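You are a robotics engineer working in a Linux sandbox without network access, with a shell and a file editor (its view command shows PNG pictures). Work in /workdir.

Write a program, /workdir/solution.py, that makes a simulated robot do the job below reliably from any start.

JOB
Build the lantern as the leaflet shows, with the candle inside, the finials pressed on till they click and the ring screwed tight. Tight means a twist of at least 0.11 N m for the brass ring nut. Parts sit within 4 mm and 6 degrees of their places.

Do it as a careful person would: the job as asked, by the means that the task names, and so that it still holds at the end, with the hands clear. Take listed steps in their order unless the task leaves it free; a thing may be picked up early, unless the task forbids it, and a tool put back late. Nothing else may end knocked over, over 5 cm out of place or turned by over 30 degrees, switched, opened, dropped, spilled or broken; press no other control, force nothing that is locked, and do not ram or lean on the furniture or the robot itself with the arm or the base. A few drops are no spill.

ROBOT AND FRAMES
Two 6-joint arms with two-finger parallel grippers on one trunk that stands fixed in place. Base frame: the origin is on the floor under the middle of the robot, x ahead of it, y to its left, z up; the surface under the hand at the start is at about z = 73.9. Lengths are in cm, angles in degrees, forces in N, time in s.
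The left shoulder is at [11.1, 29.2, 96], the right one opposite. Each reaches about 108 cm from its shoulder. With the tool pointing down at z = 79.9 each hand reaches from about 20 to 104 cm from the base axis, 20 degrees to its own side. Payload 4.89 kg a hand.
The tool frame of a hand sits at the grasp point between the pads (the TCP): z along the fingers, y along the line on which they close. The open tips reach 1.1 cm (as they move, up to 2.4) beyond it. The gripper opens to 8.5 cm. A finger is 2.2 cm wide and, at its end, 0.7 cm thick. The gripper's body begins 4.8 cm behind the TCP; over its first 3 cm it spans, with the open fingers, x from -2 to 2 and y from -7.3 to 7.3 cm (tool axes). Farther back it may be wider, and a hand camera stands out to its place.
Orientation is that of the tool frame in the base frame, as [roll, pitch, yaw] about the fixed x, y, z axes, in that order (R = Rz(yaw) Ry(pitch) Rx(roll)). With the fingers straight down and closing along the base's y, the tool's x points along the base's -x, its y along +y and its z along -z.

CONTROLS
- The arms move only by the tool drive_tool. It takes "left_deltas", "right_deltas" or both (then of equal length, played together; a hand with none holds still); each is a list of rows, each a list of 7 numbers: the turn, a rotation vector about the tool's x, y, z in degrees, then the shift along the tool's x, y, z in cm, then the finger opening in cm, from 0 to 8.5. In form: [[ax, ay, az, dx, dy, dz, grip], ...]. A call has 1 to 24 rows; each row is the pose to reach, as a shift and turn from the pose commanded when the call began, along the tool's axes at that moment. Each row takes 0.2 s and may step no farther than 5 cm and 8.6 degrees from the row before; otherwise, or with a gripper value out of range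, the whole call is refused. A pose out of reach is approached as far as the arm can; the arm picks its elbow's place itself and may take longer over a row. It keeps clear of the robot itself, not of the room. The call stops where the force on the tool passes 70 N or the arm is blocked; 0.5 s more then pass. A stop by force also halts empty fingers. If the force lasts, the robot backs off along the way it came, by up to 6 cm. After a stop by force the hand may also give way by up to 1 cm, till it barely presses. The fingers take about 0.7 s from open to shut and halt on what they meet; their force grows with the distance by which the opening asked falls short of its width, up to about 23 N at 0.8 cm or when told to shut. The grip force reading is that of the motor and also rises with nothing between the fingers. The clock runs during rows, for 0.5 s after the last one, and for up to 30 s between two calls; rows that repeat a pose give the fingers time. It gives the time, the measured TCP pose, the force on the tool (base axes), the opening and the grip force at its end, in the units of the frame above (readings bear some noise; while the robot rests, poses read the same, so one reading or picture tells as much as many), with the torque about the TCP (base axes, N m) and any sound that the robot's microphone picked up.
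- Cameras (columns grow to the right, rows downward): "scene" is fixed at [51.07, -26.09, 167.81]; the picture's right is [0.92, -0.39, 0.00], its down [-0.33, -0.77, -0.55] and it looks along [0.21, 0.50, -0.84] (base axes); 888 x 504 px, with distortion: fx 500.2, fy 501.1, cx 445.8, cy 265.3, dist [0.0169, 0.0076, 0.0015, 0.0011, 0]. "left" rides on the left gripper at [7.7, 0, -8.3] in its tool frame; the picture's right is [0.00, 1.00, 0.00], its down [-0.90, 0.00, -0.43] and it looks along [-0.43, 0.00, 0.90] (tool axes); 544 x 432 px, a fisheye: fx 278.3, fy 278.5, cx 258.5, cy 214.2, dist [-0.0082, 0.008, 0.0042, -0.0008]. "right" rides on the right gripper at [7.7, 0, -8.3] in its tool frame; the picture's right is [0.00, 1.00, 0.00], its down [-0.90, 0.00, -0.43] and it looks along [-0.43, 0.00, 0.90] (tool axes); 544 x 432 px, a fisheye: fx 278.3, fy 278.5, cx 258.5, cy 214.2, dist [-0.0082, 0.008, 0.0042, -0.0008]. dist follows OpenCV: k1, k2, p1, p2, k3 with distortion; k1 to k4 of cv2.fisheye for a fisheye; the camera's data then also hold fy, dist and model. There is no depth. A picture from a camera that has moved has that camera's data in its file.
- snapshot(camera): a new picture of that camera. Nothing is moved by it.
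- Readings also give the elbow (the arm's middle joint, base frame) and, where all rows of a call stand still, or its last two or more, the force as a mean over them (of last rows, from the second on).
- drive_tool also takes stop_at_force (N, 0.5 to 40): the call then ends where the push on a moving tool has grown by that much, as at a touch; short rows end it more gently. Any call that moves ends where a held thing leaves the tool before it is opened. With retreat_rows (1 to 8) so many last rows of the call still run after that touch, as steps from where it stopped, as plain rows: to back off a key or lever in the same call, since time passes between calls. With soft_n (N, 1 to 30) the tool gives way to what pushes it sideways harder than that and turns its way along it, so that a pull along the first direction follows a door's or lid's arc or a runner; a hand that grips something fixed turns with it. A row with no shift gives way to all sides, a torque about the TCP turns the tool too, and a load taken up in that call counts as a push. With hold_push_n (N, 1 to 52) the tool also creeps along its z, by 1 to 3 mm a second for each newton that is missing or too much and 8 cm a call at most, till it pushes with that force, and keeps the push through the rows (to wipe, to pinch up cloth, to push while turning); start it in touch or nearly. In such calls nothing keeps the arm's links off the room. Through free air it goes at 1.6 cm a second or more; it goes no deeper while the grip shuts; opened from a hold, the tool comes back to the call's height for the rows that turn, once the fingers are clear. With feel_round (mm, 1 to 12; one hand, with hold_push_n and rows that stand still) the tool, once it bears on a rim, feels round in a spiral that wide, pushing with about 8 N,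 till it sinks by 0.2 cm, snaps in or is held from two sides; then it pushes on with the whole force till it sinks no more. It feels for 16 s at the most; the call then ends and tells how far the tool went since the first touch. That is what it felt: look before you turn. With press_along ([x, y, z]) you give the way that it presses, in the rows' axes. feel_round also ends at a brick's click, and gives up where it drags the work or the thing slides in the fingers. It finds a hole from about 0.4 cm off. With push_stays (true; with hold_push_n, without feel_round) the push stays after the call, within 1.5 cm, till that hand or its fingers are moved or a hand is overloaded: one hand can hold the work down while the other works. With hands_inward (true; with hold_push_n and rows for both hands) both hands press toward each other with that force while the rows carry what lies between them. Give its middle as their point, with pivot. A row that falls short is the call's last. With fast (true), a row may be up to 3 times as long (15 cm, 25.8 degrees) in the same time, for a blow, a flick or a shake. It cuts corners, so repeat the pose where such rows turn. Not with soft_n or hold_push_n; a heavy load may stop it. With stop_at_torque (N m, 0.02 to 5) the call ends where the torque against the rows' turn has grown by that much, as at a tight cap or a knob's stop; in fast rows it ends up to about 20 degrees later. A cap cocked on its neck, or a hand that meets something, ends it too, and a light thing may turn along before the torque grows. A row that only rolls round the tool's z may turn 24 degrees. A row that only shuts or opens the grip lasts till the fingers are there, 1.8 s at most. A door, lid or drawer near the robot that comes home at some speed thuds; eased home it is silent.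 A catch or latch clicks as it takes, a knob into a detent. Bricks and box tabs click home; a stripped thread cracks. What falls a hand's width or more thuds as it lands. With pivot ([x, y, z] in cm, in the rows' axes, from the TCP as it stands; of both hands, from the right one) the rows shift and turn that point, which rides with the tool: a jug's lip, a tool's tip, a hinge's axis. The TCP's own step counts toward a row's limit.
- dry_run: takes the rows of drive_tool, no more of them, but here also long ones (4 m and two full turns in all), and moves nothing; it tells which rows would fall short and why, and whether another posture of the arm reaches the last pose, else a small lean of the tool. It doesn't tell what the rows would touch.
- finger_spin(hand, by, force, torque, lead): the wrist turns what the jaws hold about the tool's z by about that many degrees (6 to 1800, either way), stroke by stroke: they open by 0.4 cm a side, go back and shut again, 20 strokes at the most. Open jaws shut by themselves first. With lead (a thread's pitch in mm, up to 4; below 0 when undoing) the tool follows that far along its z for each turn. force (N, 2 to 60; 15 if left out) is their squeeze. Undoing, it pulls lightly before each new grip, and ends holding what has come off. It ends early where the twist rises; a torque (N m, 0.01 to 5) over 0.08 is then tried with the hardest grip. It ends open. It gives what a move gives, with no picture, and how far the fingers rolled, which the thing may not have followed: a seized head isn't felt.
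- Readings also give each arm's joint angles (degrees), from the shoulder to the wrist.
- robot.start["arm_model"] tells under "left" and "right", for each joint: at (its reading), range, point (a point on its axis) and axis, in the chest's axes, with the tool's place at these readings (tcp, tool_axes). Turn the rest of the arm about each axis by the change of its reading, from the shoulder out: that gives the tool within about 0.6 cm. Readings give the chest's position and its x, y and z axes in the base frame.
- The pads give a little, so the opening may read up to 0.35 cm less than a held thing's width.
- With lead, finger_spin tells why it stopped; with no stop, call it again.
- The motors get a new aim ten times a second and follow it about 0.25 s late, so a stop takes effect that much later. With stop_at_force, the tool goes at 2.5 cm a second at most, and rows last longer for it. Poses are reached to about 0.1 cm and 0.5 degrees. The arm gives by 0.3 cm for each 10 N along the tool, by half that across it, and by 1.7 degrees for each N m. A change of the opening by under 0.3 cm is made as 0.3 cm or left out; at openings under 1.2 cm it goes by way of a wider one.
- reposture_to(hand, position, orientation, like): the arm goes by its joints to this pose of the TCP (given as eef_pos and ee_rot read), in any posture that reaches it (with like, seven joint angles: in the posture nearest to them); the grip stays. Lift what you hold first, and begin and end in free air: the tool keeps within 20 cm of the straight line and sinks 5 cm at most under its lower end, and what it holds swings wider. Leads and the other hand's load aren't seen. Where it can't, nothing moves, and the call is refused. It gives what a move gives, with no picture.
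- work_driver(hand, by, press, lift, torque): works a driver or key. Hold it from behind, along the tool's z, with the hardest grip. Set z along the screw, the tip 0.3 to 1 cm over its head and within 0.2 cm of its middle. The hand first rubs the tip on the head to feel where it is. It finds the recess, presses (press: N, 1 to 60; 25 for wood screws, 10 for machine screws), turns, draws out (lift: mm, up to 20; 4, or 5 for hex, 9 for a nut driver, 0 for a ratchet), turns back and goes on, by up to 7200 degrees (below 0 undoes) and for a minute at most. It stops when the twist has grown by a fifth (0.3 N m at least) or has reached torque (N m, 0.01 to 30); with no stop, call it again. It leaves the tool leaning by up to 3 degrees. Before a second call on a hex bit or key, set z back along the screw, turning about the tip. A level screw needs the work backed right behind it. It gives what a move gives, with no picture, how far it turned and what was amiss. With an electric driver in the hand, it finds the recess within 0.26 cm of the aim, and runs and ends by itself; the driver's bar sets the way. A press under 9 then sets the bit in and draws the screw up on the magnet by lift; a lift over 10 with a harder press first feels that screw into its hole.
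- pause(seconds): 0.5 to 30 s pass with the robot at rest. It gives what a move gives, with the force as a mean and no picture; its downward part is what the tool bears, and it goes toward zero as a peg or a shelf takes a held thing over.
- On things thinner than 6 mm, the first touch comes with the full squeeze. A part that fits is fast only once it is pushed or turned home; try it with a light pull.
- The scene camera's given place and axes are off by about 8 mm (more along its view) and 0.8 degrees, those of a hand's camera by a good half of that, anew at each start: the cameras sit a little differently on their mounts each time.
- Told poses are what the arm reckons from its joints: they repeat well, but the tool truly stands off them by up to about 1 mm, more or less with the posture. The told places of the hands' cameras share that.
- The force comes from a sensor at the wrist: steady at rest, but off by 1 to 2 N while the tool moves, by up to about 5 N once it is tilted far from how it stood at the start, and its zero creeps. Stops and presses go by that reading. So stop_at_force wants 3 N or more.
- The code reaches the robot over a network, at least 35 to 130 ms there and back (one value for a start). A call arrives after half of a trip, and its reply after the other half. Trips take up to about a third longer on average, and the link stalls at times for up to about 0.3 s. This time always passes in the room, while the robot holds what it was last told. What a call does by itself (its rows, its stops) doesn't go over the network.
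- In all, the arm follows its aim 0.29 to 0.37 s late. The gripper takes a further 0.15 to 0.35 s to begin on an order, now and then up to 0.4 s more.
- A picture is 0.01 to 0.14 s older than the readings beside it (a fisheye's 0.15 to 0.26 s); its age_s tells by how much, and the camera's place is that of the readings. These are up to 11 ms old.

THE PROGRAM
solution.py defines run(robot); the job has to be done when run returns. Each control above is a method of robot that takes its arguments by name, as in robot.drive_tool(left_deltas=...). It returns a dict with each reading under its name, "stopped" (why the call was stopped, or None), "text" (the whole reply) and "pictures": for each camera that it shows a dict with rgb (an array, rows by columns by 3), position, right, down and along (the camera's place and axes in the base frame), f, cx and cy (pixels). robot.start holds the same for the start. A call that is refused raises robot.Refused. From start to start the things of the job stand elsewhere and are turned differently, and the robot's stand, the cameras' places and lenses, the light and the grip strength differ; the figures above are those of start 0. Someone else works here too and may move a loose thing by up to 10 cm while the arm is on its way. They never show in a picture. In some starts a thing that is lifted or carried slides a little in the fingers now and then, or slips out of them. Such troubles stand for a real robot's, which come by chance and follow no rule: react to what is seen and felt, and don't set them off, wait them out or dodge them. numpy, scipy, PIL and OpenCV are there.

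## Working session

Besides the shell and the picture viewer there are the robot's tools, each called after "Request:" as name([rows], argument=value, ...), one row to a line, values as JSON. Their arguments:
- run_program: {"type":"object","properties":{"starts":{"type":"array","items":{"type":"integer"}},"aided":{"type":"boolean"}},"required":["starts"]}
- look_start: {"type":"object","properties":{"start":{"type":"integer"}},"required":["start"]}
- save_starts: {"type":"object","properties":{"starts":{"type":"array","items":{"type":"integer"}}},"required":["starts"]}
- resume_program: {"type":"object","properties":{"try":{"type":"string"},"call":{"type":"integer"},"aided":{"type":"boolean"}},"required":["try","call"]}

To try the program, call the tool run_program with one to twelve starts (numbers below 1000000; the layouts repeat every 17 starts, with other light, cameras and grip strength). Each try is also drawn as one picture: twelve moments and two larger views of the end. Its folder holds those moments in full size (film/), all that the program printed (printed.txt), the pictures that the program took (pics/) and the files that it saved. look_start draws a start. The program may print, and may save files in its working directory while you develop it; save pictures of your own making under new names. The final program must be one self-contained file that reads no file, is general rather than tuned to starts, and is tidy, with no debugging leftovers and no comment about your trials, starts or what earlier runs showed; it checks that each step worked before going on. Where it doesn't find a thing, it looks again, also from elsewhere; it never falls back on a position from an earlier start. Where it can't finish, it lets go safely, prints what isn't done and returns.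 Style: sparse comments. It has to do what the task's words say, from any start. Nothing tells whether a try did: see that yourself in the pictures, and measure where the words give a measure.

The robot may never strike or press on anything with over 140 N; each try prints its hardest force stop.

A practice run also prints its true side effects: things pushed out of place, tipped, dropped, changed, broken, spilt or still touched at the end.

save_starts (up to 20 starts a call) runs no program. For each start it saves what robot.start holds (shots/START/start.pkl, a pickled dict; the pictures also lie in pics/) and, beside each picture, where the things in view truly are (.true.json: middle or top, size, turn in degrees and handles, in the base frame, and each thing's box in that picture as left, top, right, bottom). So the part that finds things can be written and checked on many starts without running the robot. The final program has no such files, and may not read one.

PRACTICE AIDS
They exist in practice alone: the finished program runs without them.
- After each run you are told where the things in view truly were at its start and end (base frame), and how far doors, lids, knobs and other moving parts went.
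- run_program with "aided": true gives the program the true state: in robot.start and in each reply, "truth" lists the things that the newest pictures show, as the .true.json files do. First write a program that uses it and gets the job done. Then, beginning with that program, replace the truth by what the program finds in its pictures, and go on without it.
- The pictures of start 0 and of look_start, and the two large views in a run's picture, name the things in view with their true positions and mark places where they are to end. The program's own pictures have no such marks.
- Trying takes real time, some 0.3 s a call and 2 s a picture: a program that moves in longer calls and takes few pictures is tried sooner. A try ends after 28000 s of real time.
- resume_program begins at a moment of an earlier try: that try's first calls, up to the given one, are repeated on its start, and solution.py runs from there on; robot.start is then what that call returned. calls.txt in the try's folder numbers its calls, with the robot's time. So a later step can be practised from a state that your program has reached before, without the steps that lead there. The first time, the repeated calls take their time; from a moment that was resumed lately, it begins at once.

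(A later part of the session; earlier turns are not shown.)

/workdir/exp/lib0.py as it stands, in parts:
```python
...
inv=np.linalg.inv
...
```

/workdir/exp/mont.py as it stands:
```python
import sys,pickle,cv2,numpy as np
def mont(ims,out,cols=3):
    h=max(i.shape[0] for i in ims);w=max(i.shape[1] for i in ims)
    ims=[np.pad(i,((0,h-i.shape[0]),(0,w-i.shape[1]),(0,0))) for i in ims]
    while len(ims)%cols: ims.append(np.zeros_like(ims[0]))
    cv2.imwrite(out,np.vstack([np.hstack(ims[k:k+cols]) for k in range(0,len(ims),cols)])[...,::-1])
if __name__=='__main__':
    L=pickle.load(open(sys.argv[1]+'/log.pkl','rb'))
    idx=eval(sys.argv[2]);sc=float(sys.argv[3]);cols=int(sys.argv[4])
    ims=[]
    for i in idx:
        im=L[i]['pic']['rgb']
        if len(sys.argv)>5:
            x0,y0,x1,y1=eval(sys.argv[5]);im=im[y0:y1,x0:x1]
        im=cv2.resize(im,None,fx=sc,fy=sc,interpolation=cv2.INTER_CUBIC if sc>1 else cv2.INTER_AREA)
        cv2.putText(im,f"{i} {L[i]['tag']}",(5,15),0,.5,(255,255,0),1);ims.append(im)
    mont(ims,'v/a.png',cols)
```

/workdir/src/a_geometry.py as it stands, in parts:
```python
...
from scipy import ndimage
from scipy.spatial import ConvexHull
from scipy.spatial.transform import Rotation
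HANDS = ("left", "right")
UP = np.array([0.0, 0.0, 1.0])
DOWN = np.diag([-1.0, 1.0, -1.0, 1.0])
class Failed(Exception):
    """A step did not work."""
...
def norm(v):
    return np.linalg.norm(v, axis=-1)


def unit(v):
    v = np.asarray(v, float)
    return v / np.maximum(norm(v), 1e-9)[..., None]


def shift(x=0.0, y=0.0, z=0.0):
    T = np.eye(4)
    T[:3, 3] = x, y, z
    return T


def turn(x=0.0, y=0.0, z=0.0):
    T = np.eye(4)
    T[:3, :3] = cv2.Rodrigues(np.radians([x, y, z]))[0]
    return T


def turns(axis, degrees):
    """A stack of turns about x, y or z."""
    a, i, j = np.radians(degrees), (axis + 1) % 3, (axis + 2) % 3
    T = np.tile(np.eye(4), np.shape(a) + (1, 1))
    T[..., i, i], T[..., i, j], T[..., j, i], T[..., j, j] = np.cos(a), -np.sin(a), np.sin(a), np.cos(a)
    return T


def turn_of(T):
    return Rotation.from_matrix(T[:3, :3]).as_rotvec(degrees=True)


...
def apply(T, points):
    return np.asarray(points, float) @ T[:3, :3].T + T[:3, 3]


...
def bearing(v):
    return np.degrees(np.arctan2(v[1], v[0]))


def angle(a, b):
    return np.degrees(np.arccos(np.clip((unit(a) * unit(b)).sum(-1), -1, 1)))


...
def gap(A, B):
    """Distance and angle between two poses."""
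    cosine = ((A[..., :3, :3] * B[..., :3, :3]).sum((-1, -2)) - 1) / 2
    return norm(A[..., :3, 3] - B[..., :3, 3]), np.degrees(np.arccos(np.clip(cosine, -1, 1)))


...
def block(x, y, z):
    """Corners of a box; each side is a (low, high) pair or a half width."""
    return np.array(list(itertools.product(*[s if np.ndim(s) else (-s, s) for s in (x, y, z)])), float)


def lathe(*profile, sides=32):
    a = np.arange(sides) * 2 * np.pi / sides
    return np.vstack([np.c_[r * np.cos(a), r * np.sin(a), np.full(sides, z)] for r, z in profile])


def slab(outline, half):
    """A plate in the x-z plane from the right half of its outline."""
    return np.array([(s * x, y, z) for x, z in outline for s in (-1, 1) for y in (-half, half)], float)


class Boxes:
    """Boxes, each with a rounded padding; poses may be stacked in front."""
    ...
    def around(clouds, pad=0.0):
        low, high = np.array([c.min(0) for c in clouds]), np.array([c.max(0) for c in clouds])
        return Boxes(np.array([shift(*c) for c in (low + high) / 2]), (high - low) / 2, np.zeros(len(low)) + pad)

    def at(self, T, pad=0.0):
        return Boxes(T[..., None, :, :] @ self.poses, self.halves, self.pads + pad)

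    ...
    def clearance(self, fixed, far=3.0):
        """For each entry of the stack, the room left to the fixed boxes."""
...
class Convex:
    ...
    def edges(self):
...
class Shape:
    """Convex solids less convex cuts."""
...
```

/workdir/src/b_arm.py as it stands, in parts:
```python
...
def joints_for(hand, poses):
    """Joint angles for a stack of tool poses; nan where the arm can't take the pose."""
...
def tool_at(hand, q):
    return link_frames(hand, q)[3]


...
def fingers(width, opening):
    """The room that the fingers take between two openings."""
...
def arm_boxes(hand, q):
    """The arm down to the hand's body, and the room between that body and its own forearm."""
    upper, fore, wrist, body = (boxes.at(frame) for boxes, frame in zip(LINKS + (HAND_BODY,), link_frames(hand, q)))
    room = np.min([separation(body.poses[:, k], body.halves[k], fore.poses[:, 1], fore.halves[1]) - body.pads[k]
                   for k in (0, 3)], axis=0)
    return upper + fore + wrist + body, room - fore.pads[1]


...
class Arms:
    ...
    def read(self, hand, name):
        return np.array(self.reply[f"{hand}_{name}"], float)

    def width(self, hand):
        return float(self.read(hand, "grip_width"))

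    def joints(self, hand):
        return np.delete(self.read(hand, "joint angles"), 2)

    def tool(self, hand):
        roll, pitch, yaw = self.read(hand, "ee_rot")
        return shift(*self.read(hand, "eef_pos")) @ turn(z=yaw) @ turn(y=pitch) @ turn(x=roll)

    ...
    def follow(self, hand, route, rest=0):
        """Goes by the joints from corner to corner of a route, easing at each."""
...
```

```bash
cd /workdir && cat > src/c_parts.py <<'E'


# ---------------------------------------------------------------- the kit

QUARTERS = turns(2, np.arange(4) * 90.0)
HALVES = QUARTERS[::2]
ALL_ROUND = turns(2, np.arange(24) * 15.0)
AS_IS = QUARTERS[:1]


def four(corners):
    return [apply(T, corners) for T in QUARTERS]


def hoop(radius, wire, height, pieces=20):
    section = apply(shift(x=radius), lathe((wire, 0), sides=12))
    cuts = [apply(shift(z=height) @ turn(y=360 * k / pieces), section) for k in range(pieces + 1)]
    return [np.vstack(pair) for pair in zip(cuts, cuts[1:])]


class Kind:
    """A sort of thing: its shape, the turns that leave it the same, how else it can lie, its seats on the base."""

    def __init__(self, name, colour, solids, cuts=(), twins=AS_IS, lying=(), seats=(), fit=0.0):
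        self.name, self.colour, self.shape = name, colour, Shape(solids, cuts)
        self.twins, self.seats, self.fit = twins, list(seats), fit
        self.rests = [shift(z=-apply(T, self.shape.corners)[:, 2].min()) @ T for T in (np.eye(4), *lying)]


BASE = Kind("base", "dark", [block(7.2, 7.2, (0, 1)), block(6.2, 6.2, (1, 2.4))],
            four(block(0.68, 0.68, (1, 2.4)) + [4.4, 4.4, 0]) + [lathe((2.04, 1), (2.04, 2.4))]
            + [apply(T @ shift(z=0.5) @ turn(z=90) @ turn(x=90), slab([(5, 7.2), (4.2, 6.5)], 0.5)) for T in HALVES],
            twins=QUARTERS)
CANDLE = Kind("candle", "white", [lathe((1.7, 0), (1.9, 0.2), (1.9, 3.8)),
                                  lathe((0.25, 3.8), (0.38, 4.4), (0.05, 5.6), sides=16)],
              twins=ALL_ROUND, lying=[turn(x=90)], seats=[shift(z=1.0)], fit=1.4)
POST = Kind("post", "dark", [np.vstack([block(0.45, 0.45, (0, 0.2)), block(0.6, 0.6, (0.2, 1.3))]),
                             block(1.1, 1.1, (1.3, 12.5)), lathe((0.4, 12.5), (0.4, 14.25), (0.28, 14.4), sides=20)],
            [block((0.6, 1.1), 0.4, (1.3, 12.5)), block(0.4, (0.6, 1.1), (1.3, 12.5))],
            lying=turn(x=90) @ QUARTERS, seats=QUARTERS @ shift(-4.4, -4.4, 1.1), fit=1.3)
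PANEL = Kind("panel", "pale", [slab([(3.5, 0), (3.7, 0.2), (3.7, 11)], 0.3)],
             [slab([(2.7, 11), (1.3, 9.8)], 0.3), slab([(1.45, 4.2), (1.75, 3.8), (1.3, 3.1), (0, 2.4)], 0.3),
              slab([(0, 7.9), (0.9, 7.5), (1.55, 6.8), (1.75, 5.8), (1.45, 4.2)], 0.3)],
             twins=HALVES, lying=[turn(x=90)], seats=QUARTERS @ shift(0, 4.4, 2.4), fit=11.2)
FRAME = Kind("top frame", "dark", [block(6, 6, (0, 1))],
             [block(2.93, 2.93, (0, 1))] + four(lathe((0.51, 0), (0.51, 1), sides=24) + [4.4, 4.4, 0]),
             twins=QUARTERS, seats=[shift(z=13.6)], fit=1.9)
FINIAL = Kind("finial", "pale", [lathe((0.8, 0), (0.9, 0.12), (1.05, 1.25), (0.68, 2.05), (0.08, 2.7))],
              [lathe((0.48, 0), (0.4, 1.0), sides=20)],
              twins=ALL_ROUND, lying=[turn(x=113.5)], seats=QUARTERS @ shift(4.4, 4.4, 14.6), fit=0.9)
ROOF = Kind("roof", "pale", [block(2.8, 2.8, (0, 0.7)),
                             np.vstack([block(3.4, 3.4, (0.7, 1.2)), block(1.2, 1.2, (1.2, 3.6))]),
                             block(1.2, 1.2, (3.6, 5.1)), lathe((0.3, 5.1), (0.3, 6.1), sides=16)],
            twins=QUARTERS, lying=[turn(x=119.4)], seats=[shift(z=13.9)], fit=0.7)
RING = Kind("ring nut", "brass", [lathe((1.2, 0), (0.5, 1.8))] + hoop(1.4, 0.28, 2.9),
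            twins=HALVES, lying=[turn(x=100.8)], seats=[shift(z=19.0)], fit=1.0)
POST_RACK = Kind("post rack", "oak", [block(2.5, 11, (0, 1.8))], twins=HALVES,
                 seats=[shift(0, y, 0.5) for y in (-8.4, -2.8, 2.8, 8.4)])
PANEL_RACK = Kind("panel rack", "oak", [block(3, 9, (0, 2.6))], twins=HALVES,
                  seats=[shift(0, y, 0.6) for y in (-6.9, -2.3, 2.3, 6.9)])
LEAFLET = Kind("leaflet", "white", [apply(turn(y=29), block((0, 0.2), 21, (0, 29.7)))])
LEAFLET.shape.boxes = Boxes.around([block((0, 20), 21, (0, 30))], 0.7).at(turn(y=29))
RACKS = {POST_RACK: POST, PANEL_RACK: PANEL}
STEPS = (CANDLE, POST, PANEL, FRAME, FINIAL, ROOF, RING)


class Thing:
    def __init__(self, kind, pose):
        self.kind, self.pose = kind, pose

    @property
    def centre(self):
        return apply(self.pose, self.kind.shape.centre)

    def hides(self, eye, points):
        back = inv(self.pose)
        return self.kind.shape.hides(apply(back, eye), apply(back, points))
E
cat > src/d_vision.py <<'E'


# ---------------------------------------------------------------- seeing

class Mount:
    """How a camera truly sits against its told place, and the table's tint in it."""

    def __init__(self):
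        self.pose, self.tint = np.eye(4), None


class View:
    def __init__(self, picture, mount, tool=None, opening=WIDE_OPEN):
        self.picture, self.mount, self.tool, self.opening = picture, mount, tool, opening
        u, _, vt = np.linalg.svd(np.c_[picture["right"], picture["down"], picture["along"]])
        self.told = shift(*picture["position"])
        self.told[:3, :3] = u @ vt
        self.light = cv2.GaussianBlur((picture["rgb"] / np.float32(255)) ** 2.2, (0, 0), 0.6)
        red, blue = self.light[..., 0], self.light[..., 2]
        bluish = (blue > 1.13 * red) & (blue > 0.05)
        if mount.tint is None and bluish.mean() > 0.03:
            mount.tint = np.median(self.light[bluish] / blue[bluish, None], axis=0)
        self.balanced = self.light / (np.float32([0.6, 0.75, 1]) if mount.tint is None else mount.tint)
        self.warmth = np.log((self.balanced[..., 0] + 0.006) / (blue + 0.002))

    @property
    def pose(self):
        return self.told @ self.mount.pose

    @property
    def eye(self):
        return self.pose[:3, 3]

    def project(self, points):
        picture, local = self.picture, apply(inv(self.pose), points)
        k, flat, depth = picture.get("dist", np.zeros(5)), local[..., :2], local[..., 2:]
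        if picture.get("model") == "fisheye":
            t = np.arctan2(norm(flat)[..., None], depth)
            s = np.minimum(t * t, 3.0)
            flat = unit(flat) * t * (1 + s * (k[0] + s * (k[1] + s * (k[2] + s * k[3]))))
        else:
            flat = flat / np.maximum(depth, 0.1)
            s = np.minimum(norm(flat)[..., None] ** 2, 3.0)
            skew = np.array([k[3], k[2]])
            flat = flat * (1 + s * (k[0] + s * (k[1] + s * k[4])) + 2 * (flat @ skew)[..., None]) + s * skew
        return flat * [picture["f"], picture.get("fy", picture["f"])] + [picture["cx"], picture["cy"]]

    @functools.cached_property
    def open_area(self):
        """Pixels that show neither the picture's rim nor the robot."""
        area = np.zeros(self.warmth.shape, np.uint8)
        area[5:-5, 5:-5] = 1
        if self.tool is not None:
            rows, columns = np.indices(area.shape)
            area[np.hypot(columns - self.picture["cx"], rows - self.picture["cy"]) > 1.1 * self.picture["f"]] = 0
            for solid in fingers(*[round(self.opening, 1)] * 2).solids:
                self.blank(area, apply(self.tool, solid.corners))
        return area

    def blank(self, area, corners):
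        hull = cv2.convexHull(self.project((corners[:, None] + corners) / 2).reshape(-1, 2).astype(np.int32))
        cv2.fillConvexPoly(area, hull, 0)
        cv2.polylines(area, [hull], True, 0, 8)

    def shows(self, pixels):
        return sample(self.open_area, pixels, cv2.INTER_NEAREST) > 0

    def on_table(self, pixels):
        return abs(sample(self.warmth, pixels)) < 0.38


def sample(image, pixels, how=cv2.INTER_LINEAR):
    flat = pixels.reshape(-1, 2).astype(np.float32)
    rows = np.pad(flat, ((0, 256 - len(flat) % 256), (0, 0))).reshape(-1, 256, 2)
    values = cv2.remap(image, rows, None, how, borderMode=cv2.BORDER_REPLICATE).reshape(-1, *image.shape[2:])
    return values[:len(flat)].reshape(pixels.shape[:-1] + image.shape[2:])


class Table:
    """The blue top. Its x runs away from the robot, and walls stand at its far side and its left end."""

    def __init__(self, views, height):
        cells = np.dstack([*np.mgrid[10:170:0.5, -150:150:0.5], np.full((320, 600), height)])
        votes = 0
        for view in views:
            pixels = view.project(cells)
            steep = angle(view.eye - cells, UP) < 68
            votes = votes + view.shows(pixels) * steep * np.where(view.on_table(pixels), 3, -1)
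        labels, count = ndimage.label(ndimage.binary_closing(ndimage.binary_opening(votes > 0, iterations=3),
                                                             iterations=5))
        if not count:
            raise Failed("the table is not in sight")
        top = ndimage.binary_fill_holes(labels == 1 + np.bincount(labels.ravel())[1:].argmax())
        rim = cells[top & ~ndimage.binary_erosion(top)]

        def straightness(yaw):
            x, y, _ = apply(turn(z=-yaw), rim).T
            return sum((np.bincount((v - v.min()).astype(int)) ** 2).sum() for v in (x, y))

        way = turn(z=max(np.arange(-45, 45, 0.25), key=straightness))
        ahead = bearing(rim.mean(0)) - bearing(way[:3, 0])
        way = way @ turn(z=90 * round(ahead / 90))
        low, high = np.percentile(apply(inv(way), rim), (3, 97), axis=0)
        self.pose, self.half = way @ shift(*(low + high) / 2), (high - low)[:2] / 2

    @property
    def height(self):
        return self.pose[2, 3]

    def boxes(self, pad=0.0):
        x, y = self.half
        clouds = [block(x + 2, y + 2, (-70, 0)), block((x, x + 50), 200, 150), block(200, (y, y + 50), 150)]
        return Boxes.around(clouds, (pad, 0, 0)).at(self.pose)

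    def inset(self, points):
        """How far points lie inside the table's edges."""
        return (self.half - abs(apply(inv(self.pose), points)[..., :2])).min(-1)
E
cat > exp/ld.py <<'E'
import glob,pickle,sys,json,time
for f in sorted(glob.glob('/workdir/src/*.py')): exec(compile(open(f).read(),f,'exec'))
sys.path.insert(0,'/workdir/exp')
from mont import mont
np.set_printoptions(precision=2,suppress=True,linewidth=200)
def show(T): return f'{T[:3,3]} {turn_of(T)}'
E
cat > exp/t5.py <<'E'
exec(open('exp/ld.py').read())
class R: pass
for s in range(17):
    R.start=st=pickle.load(open(f'shots/{s}/start.pkl','rb'));a=Arms(R)
    vs=[View(st['pictures'][c],Mount(),a.tool(c) if c in HANDS else None) for c in st['pictures']]
    for v in vs:
        if v.tool is None:
            for h in HANDS:
                b=arm_boxes(h,a.joints(h)[None])[0]
                for P,hf,p in zip(b.poses[0],b.halves,b.pads): v.blank(v.open_area,apply(P,block(*hf+p)))
    t0=time.time();t=Table(vs,74);c=apply(t.pose,[-t.half[0],t.half[1],0])
    TR=[x for f in glob.glob(f'shots/{s}/pics/*.true.json') for x in json.load(open(f))['things']]
    d={(round(t.half[1]-apply(inv(t.pose),x['centre'])[1]),x['name'].split()[-1]) for x in TR}
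    print(s,c[:2],round(bearing(t.pose[:3,0]),1),t.half*2,[arm_boxes(h,a.joints(h)[None])[0].clearance(t.boxes(),20.) for h in HANDS[:1]],sorted(d)[:4],round(time.time()-t0,1))
E
python3 exp/t5.py
```

```text
0 [49.74 80.6 ] 5.8 [ 62.46 110.73] [array([19.38])] [(25, 'finial'), (25, 'post'), (30, 'post'), (36, 'finial')] 0.1
1 [84.73 15.47] -37.0 [ 60.63 109.61] [array([9.05])] [(5, 'candle'), (18, 'post'), (22, 'finial'), (23, 'post')] 0.1
2 [63.77 53.12] -8.2 [ 61.77 112.07] [array([9.81])] [(13, 'finial'), (18, 'post'), (23, 'post'), (28, 'post')] 0.1
3 [57.16 64.89] 1.2 [ 60.61 109.66] [array([1.01])] [(16, 'finial'), (17, 'post'), (23, 'post'), (26, 'finial')] 0.1
4 [59.03 67.06] -4.0 [ 59.64 110.38] [array([12.32])] [(12, 'finial'), (16, 'finial'), (23, 'post'), (26, 'finial')] 0.1
5 [62.09 65.44] 0.2 [ 44.99 111.49] [array([9.34])] [(18, 'post'), (21, 'finial'), (23, 'post'), (25, 'finial')] 0.1
6 [52.58 69.89] 9.2 [ 61.08 116.63] [array([5.95])] [(15, 'finial'), (16, 'finial'), (22, 'post'), (28, 'post')] 0.1
7 [59.34 63.34] -0.8 [ 61.29 110.45] [array([3.01])] [(11, 'finial'), (20, 'post'), (26, 'post'), (30, 'finial')] 0.1
8 [60.71 59.59] -2.3 [ 59.37 111.1 ] [array([6.54])] [(20, 'post'), (21, 'finial'), (25, 'post'), (29, 'finial')] 0.1
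9 [65.81 61.94] -6.7 [ 59.63 107.71] [array([18.41])] [(13, 'finial'), (19, 'finial'), (25, 'finial'), (26, 'post')] 0.1
10 [54.39 64.6 ] 2.5 [ 59.72 111.02] [array([6.57])] [(23, 'post'), (29, 'post'), (34, 'post'), (39, 'finial')] 0.1
11 [46.29 74.37] 11.2 [ 59.17 109.29] [array([7.7])] [(8, 'finial'), (20, 'post'), (25, 'post'), (31, 'post')] 0.1
12 [54.65 71.58] 4.5 [ 59.82 109.33] [array([9.68])] [(19, 'post'), (24, 'post'), (30, 'post'), (31, 'finial')] 0.1
13 [53.07 72.95] 6.0 [ 61.57 110.8 ] [array([3.3])] [(15, 'finial'), (17, 'post'), (18, 'finial'), (22, 'post')] 0.1
14 [54.08 61.14] 4.0 [ 60.22 112.6 ] [array([3.34])] [(12, 'finial'), (18, 'post'), (20, 'candle'), (24, 'post')] 0.1
15 [64.83 60.39] -5.0 [ 61.27 112.15] [array([8.42])] [(19, 'post'), (24, 'finial'), (24, 'post'), (27, 'base')] 0.1
16 [62.72 75.2 ] -0.2 [ 61.82 112.64] [array([12.21])] [(19, 'finial'), (22, 'post'), (27, 'finial'), (27, 'post')] 0.1
```

```bash
cd /workdir && python3 - <<'E'
s=open('src/d_vision.py').read()
s=s.replace('''        ahead = bearing(rim.mean(0)) - bearing(way[:3, 0])
        way = way @ turn(z=90 * round(ahead / 90))
''','''        way = max(way @ QUARTERS, key=lambda T: np.ptp(rim @ T[:3, 1]) + rim.mean(0) @ T[:3, 0])
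''')
open('src/d_vision.py','w').write(s)
E
cat > src/f_plan.py <<'E'


# ---------------------------------------------------------------- planning

LENS = np.array([7.7, 0.0, -8.3])
BERTH = 1.6


def leanings(tilts, around, yaws):
    """Tool orientations that lean from straight down."""
    ways = [(tilt, way) for tilt in tilts for way in (range(0, 360, around) if tilt else [0])]
    return np.vstack([turn(z=way) @ turn(y=tilt) @ turns(2, np.arange(0.0, 360, yaws) - way) @ DOWN
                      for tilt, way in ways])


LEANINGS = leanings((0, 15, 30, 45, 60), 30, 30)


def aimed(orientations, point, target):
    """The tool poses that bring a point of the tool to the target."""
    poses = orientations.copy()
    poses[..., :3, 3] = target - orientations[..., :3, :3] @ point
    return poses


def effort(a, b):
    """Roughly the seconds that a move between two postures takes."""
    return norm((a - b) / [16, 22, 36, 60, 38, 40])


class Space:
    """Where one hand may go, the other standing still."""

    def __init__(self, hand, table, clutter, other_arm):
        self.hand = hand
        self.close = table.boxes() + clutter.at(np.eye(4), 0.1) + other_arm
        self.wide = table.boxes(BERTH) + clutter.at(np.eye(4), BERTH) + other_arm

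    def room(self, q, carried, wide=False):
        """Clearance for a stack of postures; carried are the boxes of fingers and load in the tool's frame."""
        room, good = np.full(len(q), -9.0), np.flatnonzero(~np.isnan(q[:, 0]))
        for part in np.array_split(good, len(good) // 400 + 1) if len(good) else ():
            body, own = arm_boxes(self.hand, q[part])
            body = body + carried.at(tool_at(self.hand, q[part]))
            room[part] = np.minimum(own, body.clearance(self.wide if wide else self.close))
        return room

    def best(self, q, cost, carried, wide=True):
        """Indices of the free postures, the cheapest first."""
        order = np.argsort(cost)[:np.isfinite(cost).sum()]
        for first in range(0, len(order), 60):
            part = order[first:first + 60]
            yield from part[self.room(q[part], carried, wide) >= 0]

    def raised(self, q):
        """Postures above this one, drawn toward the shoulder where the arm is too short."""
        tool = tool_at(self.hand, q)
        inward = unit((MIRROR[self.hand][:3, :3] @ SHOULDER - tool[:3, 3]) * [1, 1, 0])
        yield q
        for height in (4, 9, 15, 22, 30):
            tries = joints_for(self.hand, np.array([shift(*UP * height + inward * d) @ tool for d in range(0, 24, 2)]))
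            yield from tries[abs(tries[:, 5] - q[5]) < 60][:1]

    def route(self, start, goal, carried):
        ends = np.array([start, goal])
        tight, places = self.room(ends, carried, True), tool_at(self.hand, ends)[:, :3, 3]

        def free(a, b):
            q = np.linspace(a, b, 3 + int(14 * effort(a, b)))
            away = norm(tool_at(self.hand, q)[:, None, :3, 3] - places)
            return (self.room(q, carried, True) > np.minimum(tight + 0.15 * away, 0).min(1) - 0.3).all()

        nodes = [start, goal, *list(self.raised(start))[1:], *list(self.raised(goal))[1:]]
        chance, known = np.random.default_rng(0), {}
        for extra in (0, 8, 20, 40):
            for share in chance.random(extra):
                pan, *_, roll = start + share * (goal - start)
                nodes.append(np.array([pan, 15, 85, 110, 90, roll * 0.9]) + chance.uniform(-1, 1, 6) * [20, 25, 20, 30, 30, 15])
            cost = effort(np.array(nodes)[:, None], np.array(nodes)) + 0.4
            while True:
                for (i, j), passable in known.items():
                    cost[i, j] = cost[j, i] = cost[i, j] * passable
                before = dijkstra(cost, indices=1, return_predecessors=True)[1]
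                if before[0] < 0:
                    break
                path = [0]
                while path[-1] != 1:
                    path.append(before[path[-1]])
                legs = [leg for leg in zip(path, path[1:]) if leg not in known]
                if all(known.setdefault((i, j), free(nodes[i], nodes[j])) for i, j in legs):
                    return [nodes[i] for i in path]
        raise Failed(f"no free way for the {self.hand} arm")
E
sed -i 's/^from scipy.spatial import ConvexHull/from scipy.sparse.csgraph import dijkstra\nfrom scipy.spatial import ConvexHull/' src/a_geometry.py
cat > exp/collect.py <<'E'

import pickle
class Job:
    def __init__(self, robot):
        self.robot, self.arms = robot, Arms(robot)
        self.mounts = {name: Mount() for name in robot.start["pictures"]}
        self.log=[]
        self.table = Table([self.view(n, p) for n, p in robot.start["pictures"].items()], 74.0)
        x, y = self.table.half
        self.clutter = Boxes.around([block(x, y, (0, 17)), block((35 - x, x), y, (0, 27))]).at(self.table.pose)
        self.home = {}
        for hand in HANDS:
            q = np.array([[pan, -12, 112, 100, 90, 0] for pan in range(-15, 50, 5)], float)
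            self.home[hand] = q[np.argmax(arm_boxes(hand, q)[0].clearance(self.table.boxes() + self.clutter, 4.0))]

    def view(self, name, picture, tag=''):
        self.log.append(dict(tag=tag,hand=name,pic=dict(picture),T=self.arms.tool(name) if name in HANDS else None,grip=8.5,q={h:self.arms.joints(h) for h in HANDS}))
        if name in HANDS:
            return View(picture, self.mounts[name], self.arms.tool(name), self.arms.width(name))
        view = View(picture, self.mounts[name])
        for hand in HANDS:
            body = arm_boxes(hand, self.arms.joints(hand)[None])[0]
            for pose, half, pad in zip(body.poses[0], body.halves, body.pads):
                view.blank(view.open_area, apply(pose, block(*half + pad)))
        return view

    def space(self, hand):
        other = HANDS[hand == "left"]
        q = self.arms.joints(other)[None]
        body = arm_boxes(other, q)[0] + fingers(0, WIDE_OPEN).boxes.at(tool_at(other, q))
        return Space(hand, self.table, self.clutter, Boxes(body.poses[0], body.halves, body.pads + 2))

    def go(self, hand, q, rest=0):
        self.arms.follow(hand, self.space(hand).route(self.arms.joints(hand), q, fingers(WIDE_OPEN, WIDE_OPEN).boxes), rest)

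    def look(self, hand, target, distance, used, novel, tag):
        poses = aimed(LEANINGS, LENS + distance * unit([-0.15, 0, 1]), target)
        q = joints_for(hand, poses)
        slant = angle(poses[:, :3, :3] @ [-0.15, 0, 1], -UP)
        cost = effort(q, self.arms.joints(hand)) + (slant / 18) ** 2
        for T in used:
            cost += novel * (np.exp(-(gap(poses, T)[1] / 45) ** 2)+.5*np.exp(-(angle(poses[:, 2, :3], T[2, :3]) / 25) ** 2))
        for i in self.space(hand).best(q, cost, fingers(WIDE_OPEN, WIDE_OPEN).boxes):
            self.go(hand, q[i], 1)
            used.append(poses[i])
            r=self.robot.snapshot(camera=hand)
            print(tag,hand,target.round(),q[i].round(),slant[i].round(),self.arms.reply['time_s'],np.round(gap(self.arms.tool(hand),poses[i]),2))
            v=self.view(hand, r["pictures"][hand],tag);self.log[-1]['truth']=r.get('truth');return v
        print('no view',tag,hand,target.round())

def run(robot):
    j=Job(robot);used={h:[] for h in HANDS}
    try:
        j.go('left',j.home['left'])
        x,y=j.table.half
        spots=[apply(j.table.pose,[a-x,b*y,0]) for a,b in((14,-.72),(36,-.72),(36,-.24),(14,-.24),(14,.24),(36,.24),(36,.72),(14,.72))]
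        near=lambda p:min(HANDS,key=lambda h:norm(MIRROR[h][:3,:3]@SHOULDER-p))
        for h in('right','left'):
            for p in spots:
                if near(p)==h: j.look(h,p,40,used[h],2,'survey')
            tr={t['name']:np.array(t['centre']) for e in j.log for t in e.get('truth') or []}
            an=sorted([tr[n] for n in('lantern base','top frame','grooved post') if n in tr],key=lambda p:norm(MIRROR[h][:3,:3]@SHOULDER-p)+2*p[2])
            for k in range(4): j.look(h,an[0],28,used[h],5,'calib')
            j.go(h,j.home[h])
    except Failed as e: print('FAILED',e)
    pickle.dump(j.log,open('log.pkl','wb'));print(' '*3000)
E
cat > exp/mock0.py <<'E'
exec(open('exp/ld.py').read());exec(open('exp/collect.py').read())
import os;os.chdir('/tmp')
class Mock:
    class Refused(Exception): pass
    def __init__(s,k):
        s.start=pickle.load(open(f'/workdir/shots/{k}/start.pkl','rb'));s.r=dict(s.start);a=Arms(s);s.T={h:a.tool(h) for h in HANDS}
    def drive_tool(s,**kw):
        for h in HANDS:
            rows=kw.get(h+'_deltas')
            if not rows: continue
            assert len(rows)<=24
            A=P=s.T[h]
            for r in rows:
                T=A@shift(*r[3:6])@turn(*r[:3]);d,a=gap(P,T);assert d<=5 and a<=8.6,(d,a);P=T
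            s.T[h]=T;s.r['time_s']=round(s.r['time_s']+.2*len(rows)+.6,1)
            s.r[h+'_eef_pos']=T[:3,3];s.r[h+'_ee_rot']=Rotation.from_matrix(T[:3,:3]).as_euler('xyz',degrees=True);s.r[h+'_joint angles']=np.insert(joints_for(h,T),2,0)
        return s.r
    def snapshot(s,camera):
        return dict(pictures=s.start['pictures'],truth=s.truth)
for k in eval(sys.argv[1]):
    m=Mock(k);m.truth=[x for f in glob.glob(f'/workdir/shots/{k}/pics/*.true.json') for x in json.load(open(f))['things']]
    t0=time.time();run(m);print(k,'cpu',round(time.time()-t0,1),m.r['time_s'])
E
python3 exp/mock0.py "[1,8]" | grep -v '^ *$'; python3 exp/mock0.py "range(17)" | grep -E 'FAIL|no view|cpu'
```

```text
survey right [ 39. -68.  74.] [-36.  -7. 114. 108. 105. -36.] 13.0 4.0 [0. 0.]
survey right [ 57. -81.  74.] [-38.  11.  97. 118. 102. -99.] 9.0 6.8 [0. 0.]
survey right [ 73. -60.  74.] [ -18.   13.   95.  119.  100. -169.] 9.0 10.2 [0. 0.]
survey right [ 55. -47.  74.] [ -23.   16.   83.   84.   88. -143.] 23.0 12.4 [0. 0.]
survey right [ 71. -26.  74.] [  10.   10.   99.  120.  100. -171.] 9.0 15.4 [0. 0.]
survey right [ 88. -39.  74.] [   4.   21.   97.  144.  106. -119.] 23.0 18.2 [0. 0.]
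survey right [104. -18.  74.] [ -2.  40.  66. 132.  75. -88.] 35.0 20.6 [0. 0.]
survey right [87. -5. 74.] [-4. 50. 43. 90. 60. 26.] 27.0 25.6 [0. 0.]
calib right [ 50. -49.  74.] [-17.  -1. 125. 128. 104.  73.] 24.0 29.0 [0. 0.]
calib right [ 50. -49.  74.] [-16.   4. 118. 118. 105. 104.] 24.0 31.0 [0. 0.]
calib right [ 50. -49.  74.] [ 27.  34. 146. 185. 150. -97.] 51.0 40.2 [0. 0.]
calib right [ 50. -49.  74.] [ 27.  34. 146. 185. 150. -97.] 51.0 40.2 [0. 0.]
calib left [ 50. -49.  74.] [  56.   49.   85.  180.   87. -153.] 38.0 54.0 [0. 0.]
calib left [ 50. -49.  74.] [  56.   49.   85.  180.   87. -153.] 38.0 54.0 [0. 0.]
calib left [ 50. -49.  74.] [ 58.  56.  89. 205.  88. -91.] 60.0 56.8 [0. 0.]
calib left [ 50. -49.  74.] [ 58.  56.  89. 205.  88. -91.] 60.0 56.8 [0. 0.]
1 cpu 0.6 62.0
survey right [ 71. -36.  74.] [-7. 23. 75. 98. 90. -7.] 9.0 3.8 [0. 0.]
survey right [ 93. -37.  74.] [-16.  45.  44.  93.  75.  74.] 9.0 7.4 [0. 0.]
survey right [ 94. -11.  74.] [  8.  41.  54. 109.  84. 158.] 6.0 10.2 [0. 0.]
survey right [ 72. -10.  74.] [  4.  34.  60.  87.  77. 154.] 17.0 12.0 [0. 0.]
calib right [ 74. -13.  75.] [ 19.  36.  73. 112. 105.  78.] 24.0 15.6 [0. 0.]
calib right [ 74. -13.  75.] [  8.  29.  86. 125.  78. -51.] 24.0 19.8 [0. 0.]
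calib right [ 74. -13.  75.] [   7.   38.   68.  100.   76. -114.] 24.0 22.6 [0. 0.]
calib right [ 74. -13.  75.] [  15.   33.   76.  109.   90. -135.] 9.0 24.8 [0. 0.]
survey left [73. 17. 74.] [ -2.  17.  88. 113.  77.  59.] 13.0 32.6 [0. 0.]
survey left [95. 16. 74.] [  3.  40.  56. 109.  83. 154.] 6.0 36.0 [0. 0.]
survey left [96. 43. 74.] [ -6.  39.  58. 110.  96. 143.] 13.0 38.0 [0. 0.]
survey left [74. 43. 74.] [-7. 46. 37. 71. 99. 84.] 21.0 41.0 [0. 0.]
calib left [77.  6. 76.] [ 16.  35.  77. 127.  86. -14.] 24.0 45.2 [0. 0.]
calib left [77.  6. 76.] [ 14.  34.  77. 122.  79. -75.] 23.0 48.0 [0. 0.]
calib left [77.  6. 76.] [   5.   51.   47.   84.   63. -119.] 39.0 50.2 [0. 0.]
calib left [77.  6. 76.] [  19.   41.   61.  103.   90. -131.] 9.0 52.6 [0. 0.]
8 cpu 0.4 57.6
0 cpu 0.5 62.2
1 cpu 0.6 62.0
2 cpu 0.4 59.8
no view calib right [ 75. -15.  74.]
no view calib right [ 75. -15.  74.]
no view calib right [ 75. -15.  74.]
no view calib right [ 75. -15.  74.]
no view calib left [ 75. -15.  74.]
no view calib left [ 75. -15.  74.]
no view calib left [ 75. -15.  74.]
no view calib left [ 75. -15.  74.]
3 cpu 0.4 31.2
no view calib right [71. -9. 74.]
no view calib right [71. -9. 74.]
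no view calib right [71. -9. 74.]
no view calib right [71. -9. 74.]
4 cpu 0.4 42.4
5 cpu 0.4 65.8
6 cpu 0.4 59.6
7 cpu 0.6 74.4
8 cpu 0.4 57.6
9 cpu 0.5 70.4
10 cpu 0.5 71.2
11 cpu 0.6 64.2
12 cpu 0.5 70.2
13 cpu 0.5 64.2
14 cpu 0.4 63.8
15 cpu 0.5 63.6
16 cpu 0.5 68.2
```

```bash
cd /workdir && sed -i 's/an\[0\],28,/an[0]*[1,1,0]+[0,0,76],28.5,/; s/+2\*p\[2\]/+.6*p[2]/' exp/collect.py && python3 exp/mock0.py "range(17)" | grep -E 'FAIL|no view'; cat src/*.py exp/collect.py > solution.py
```

```text
(no output)
```

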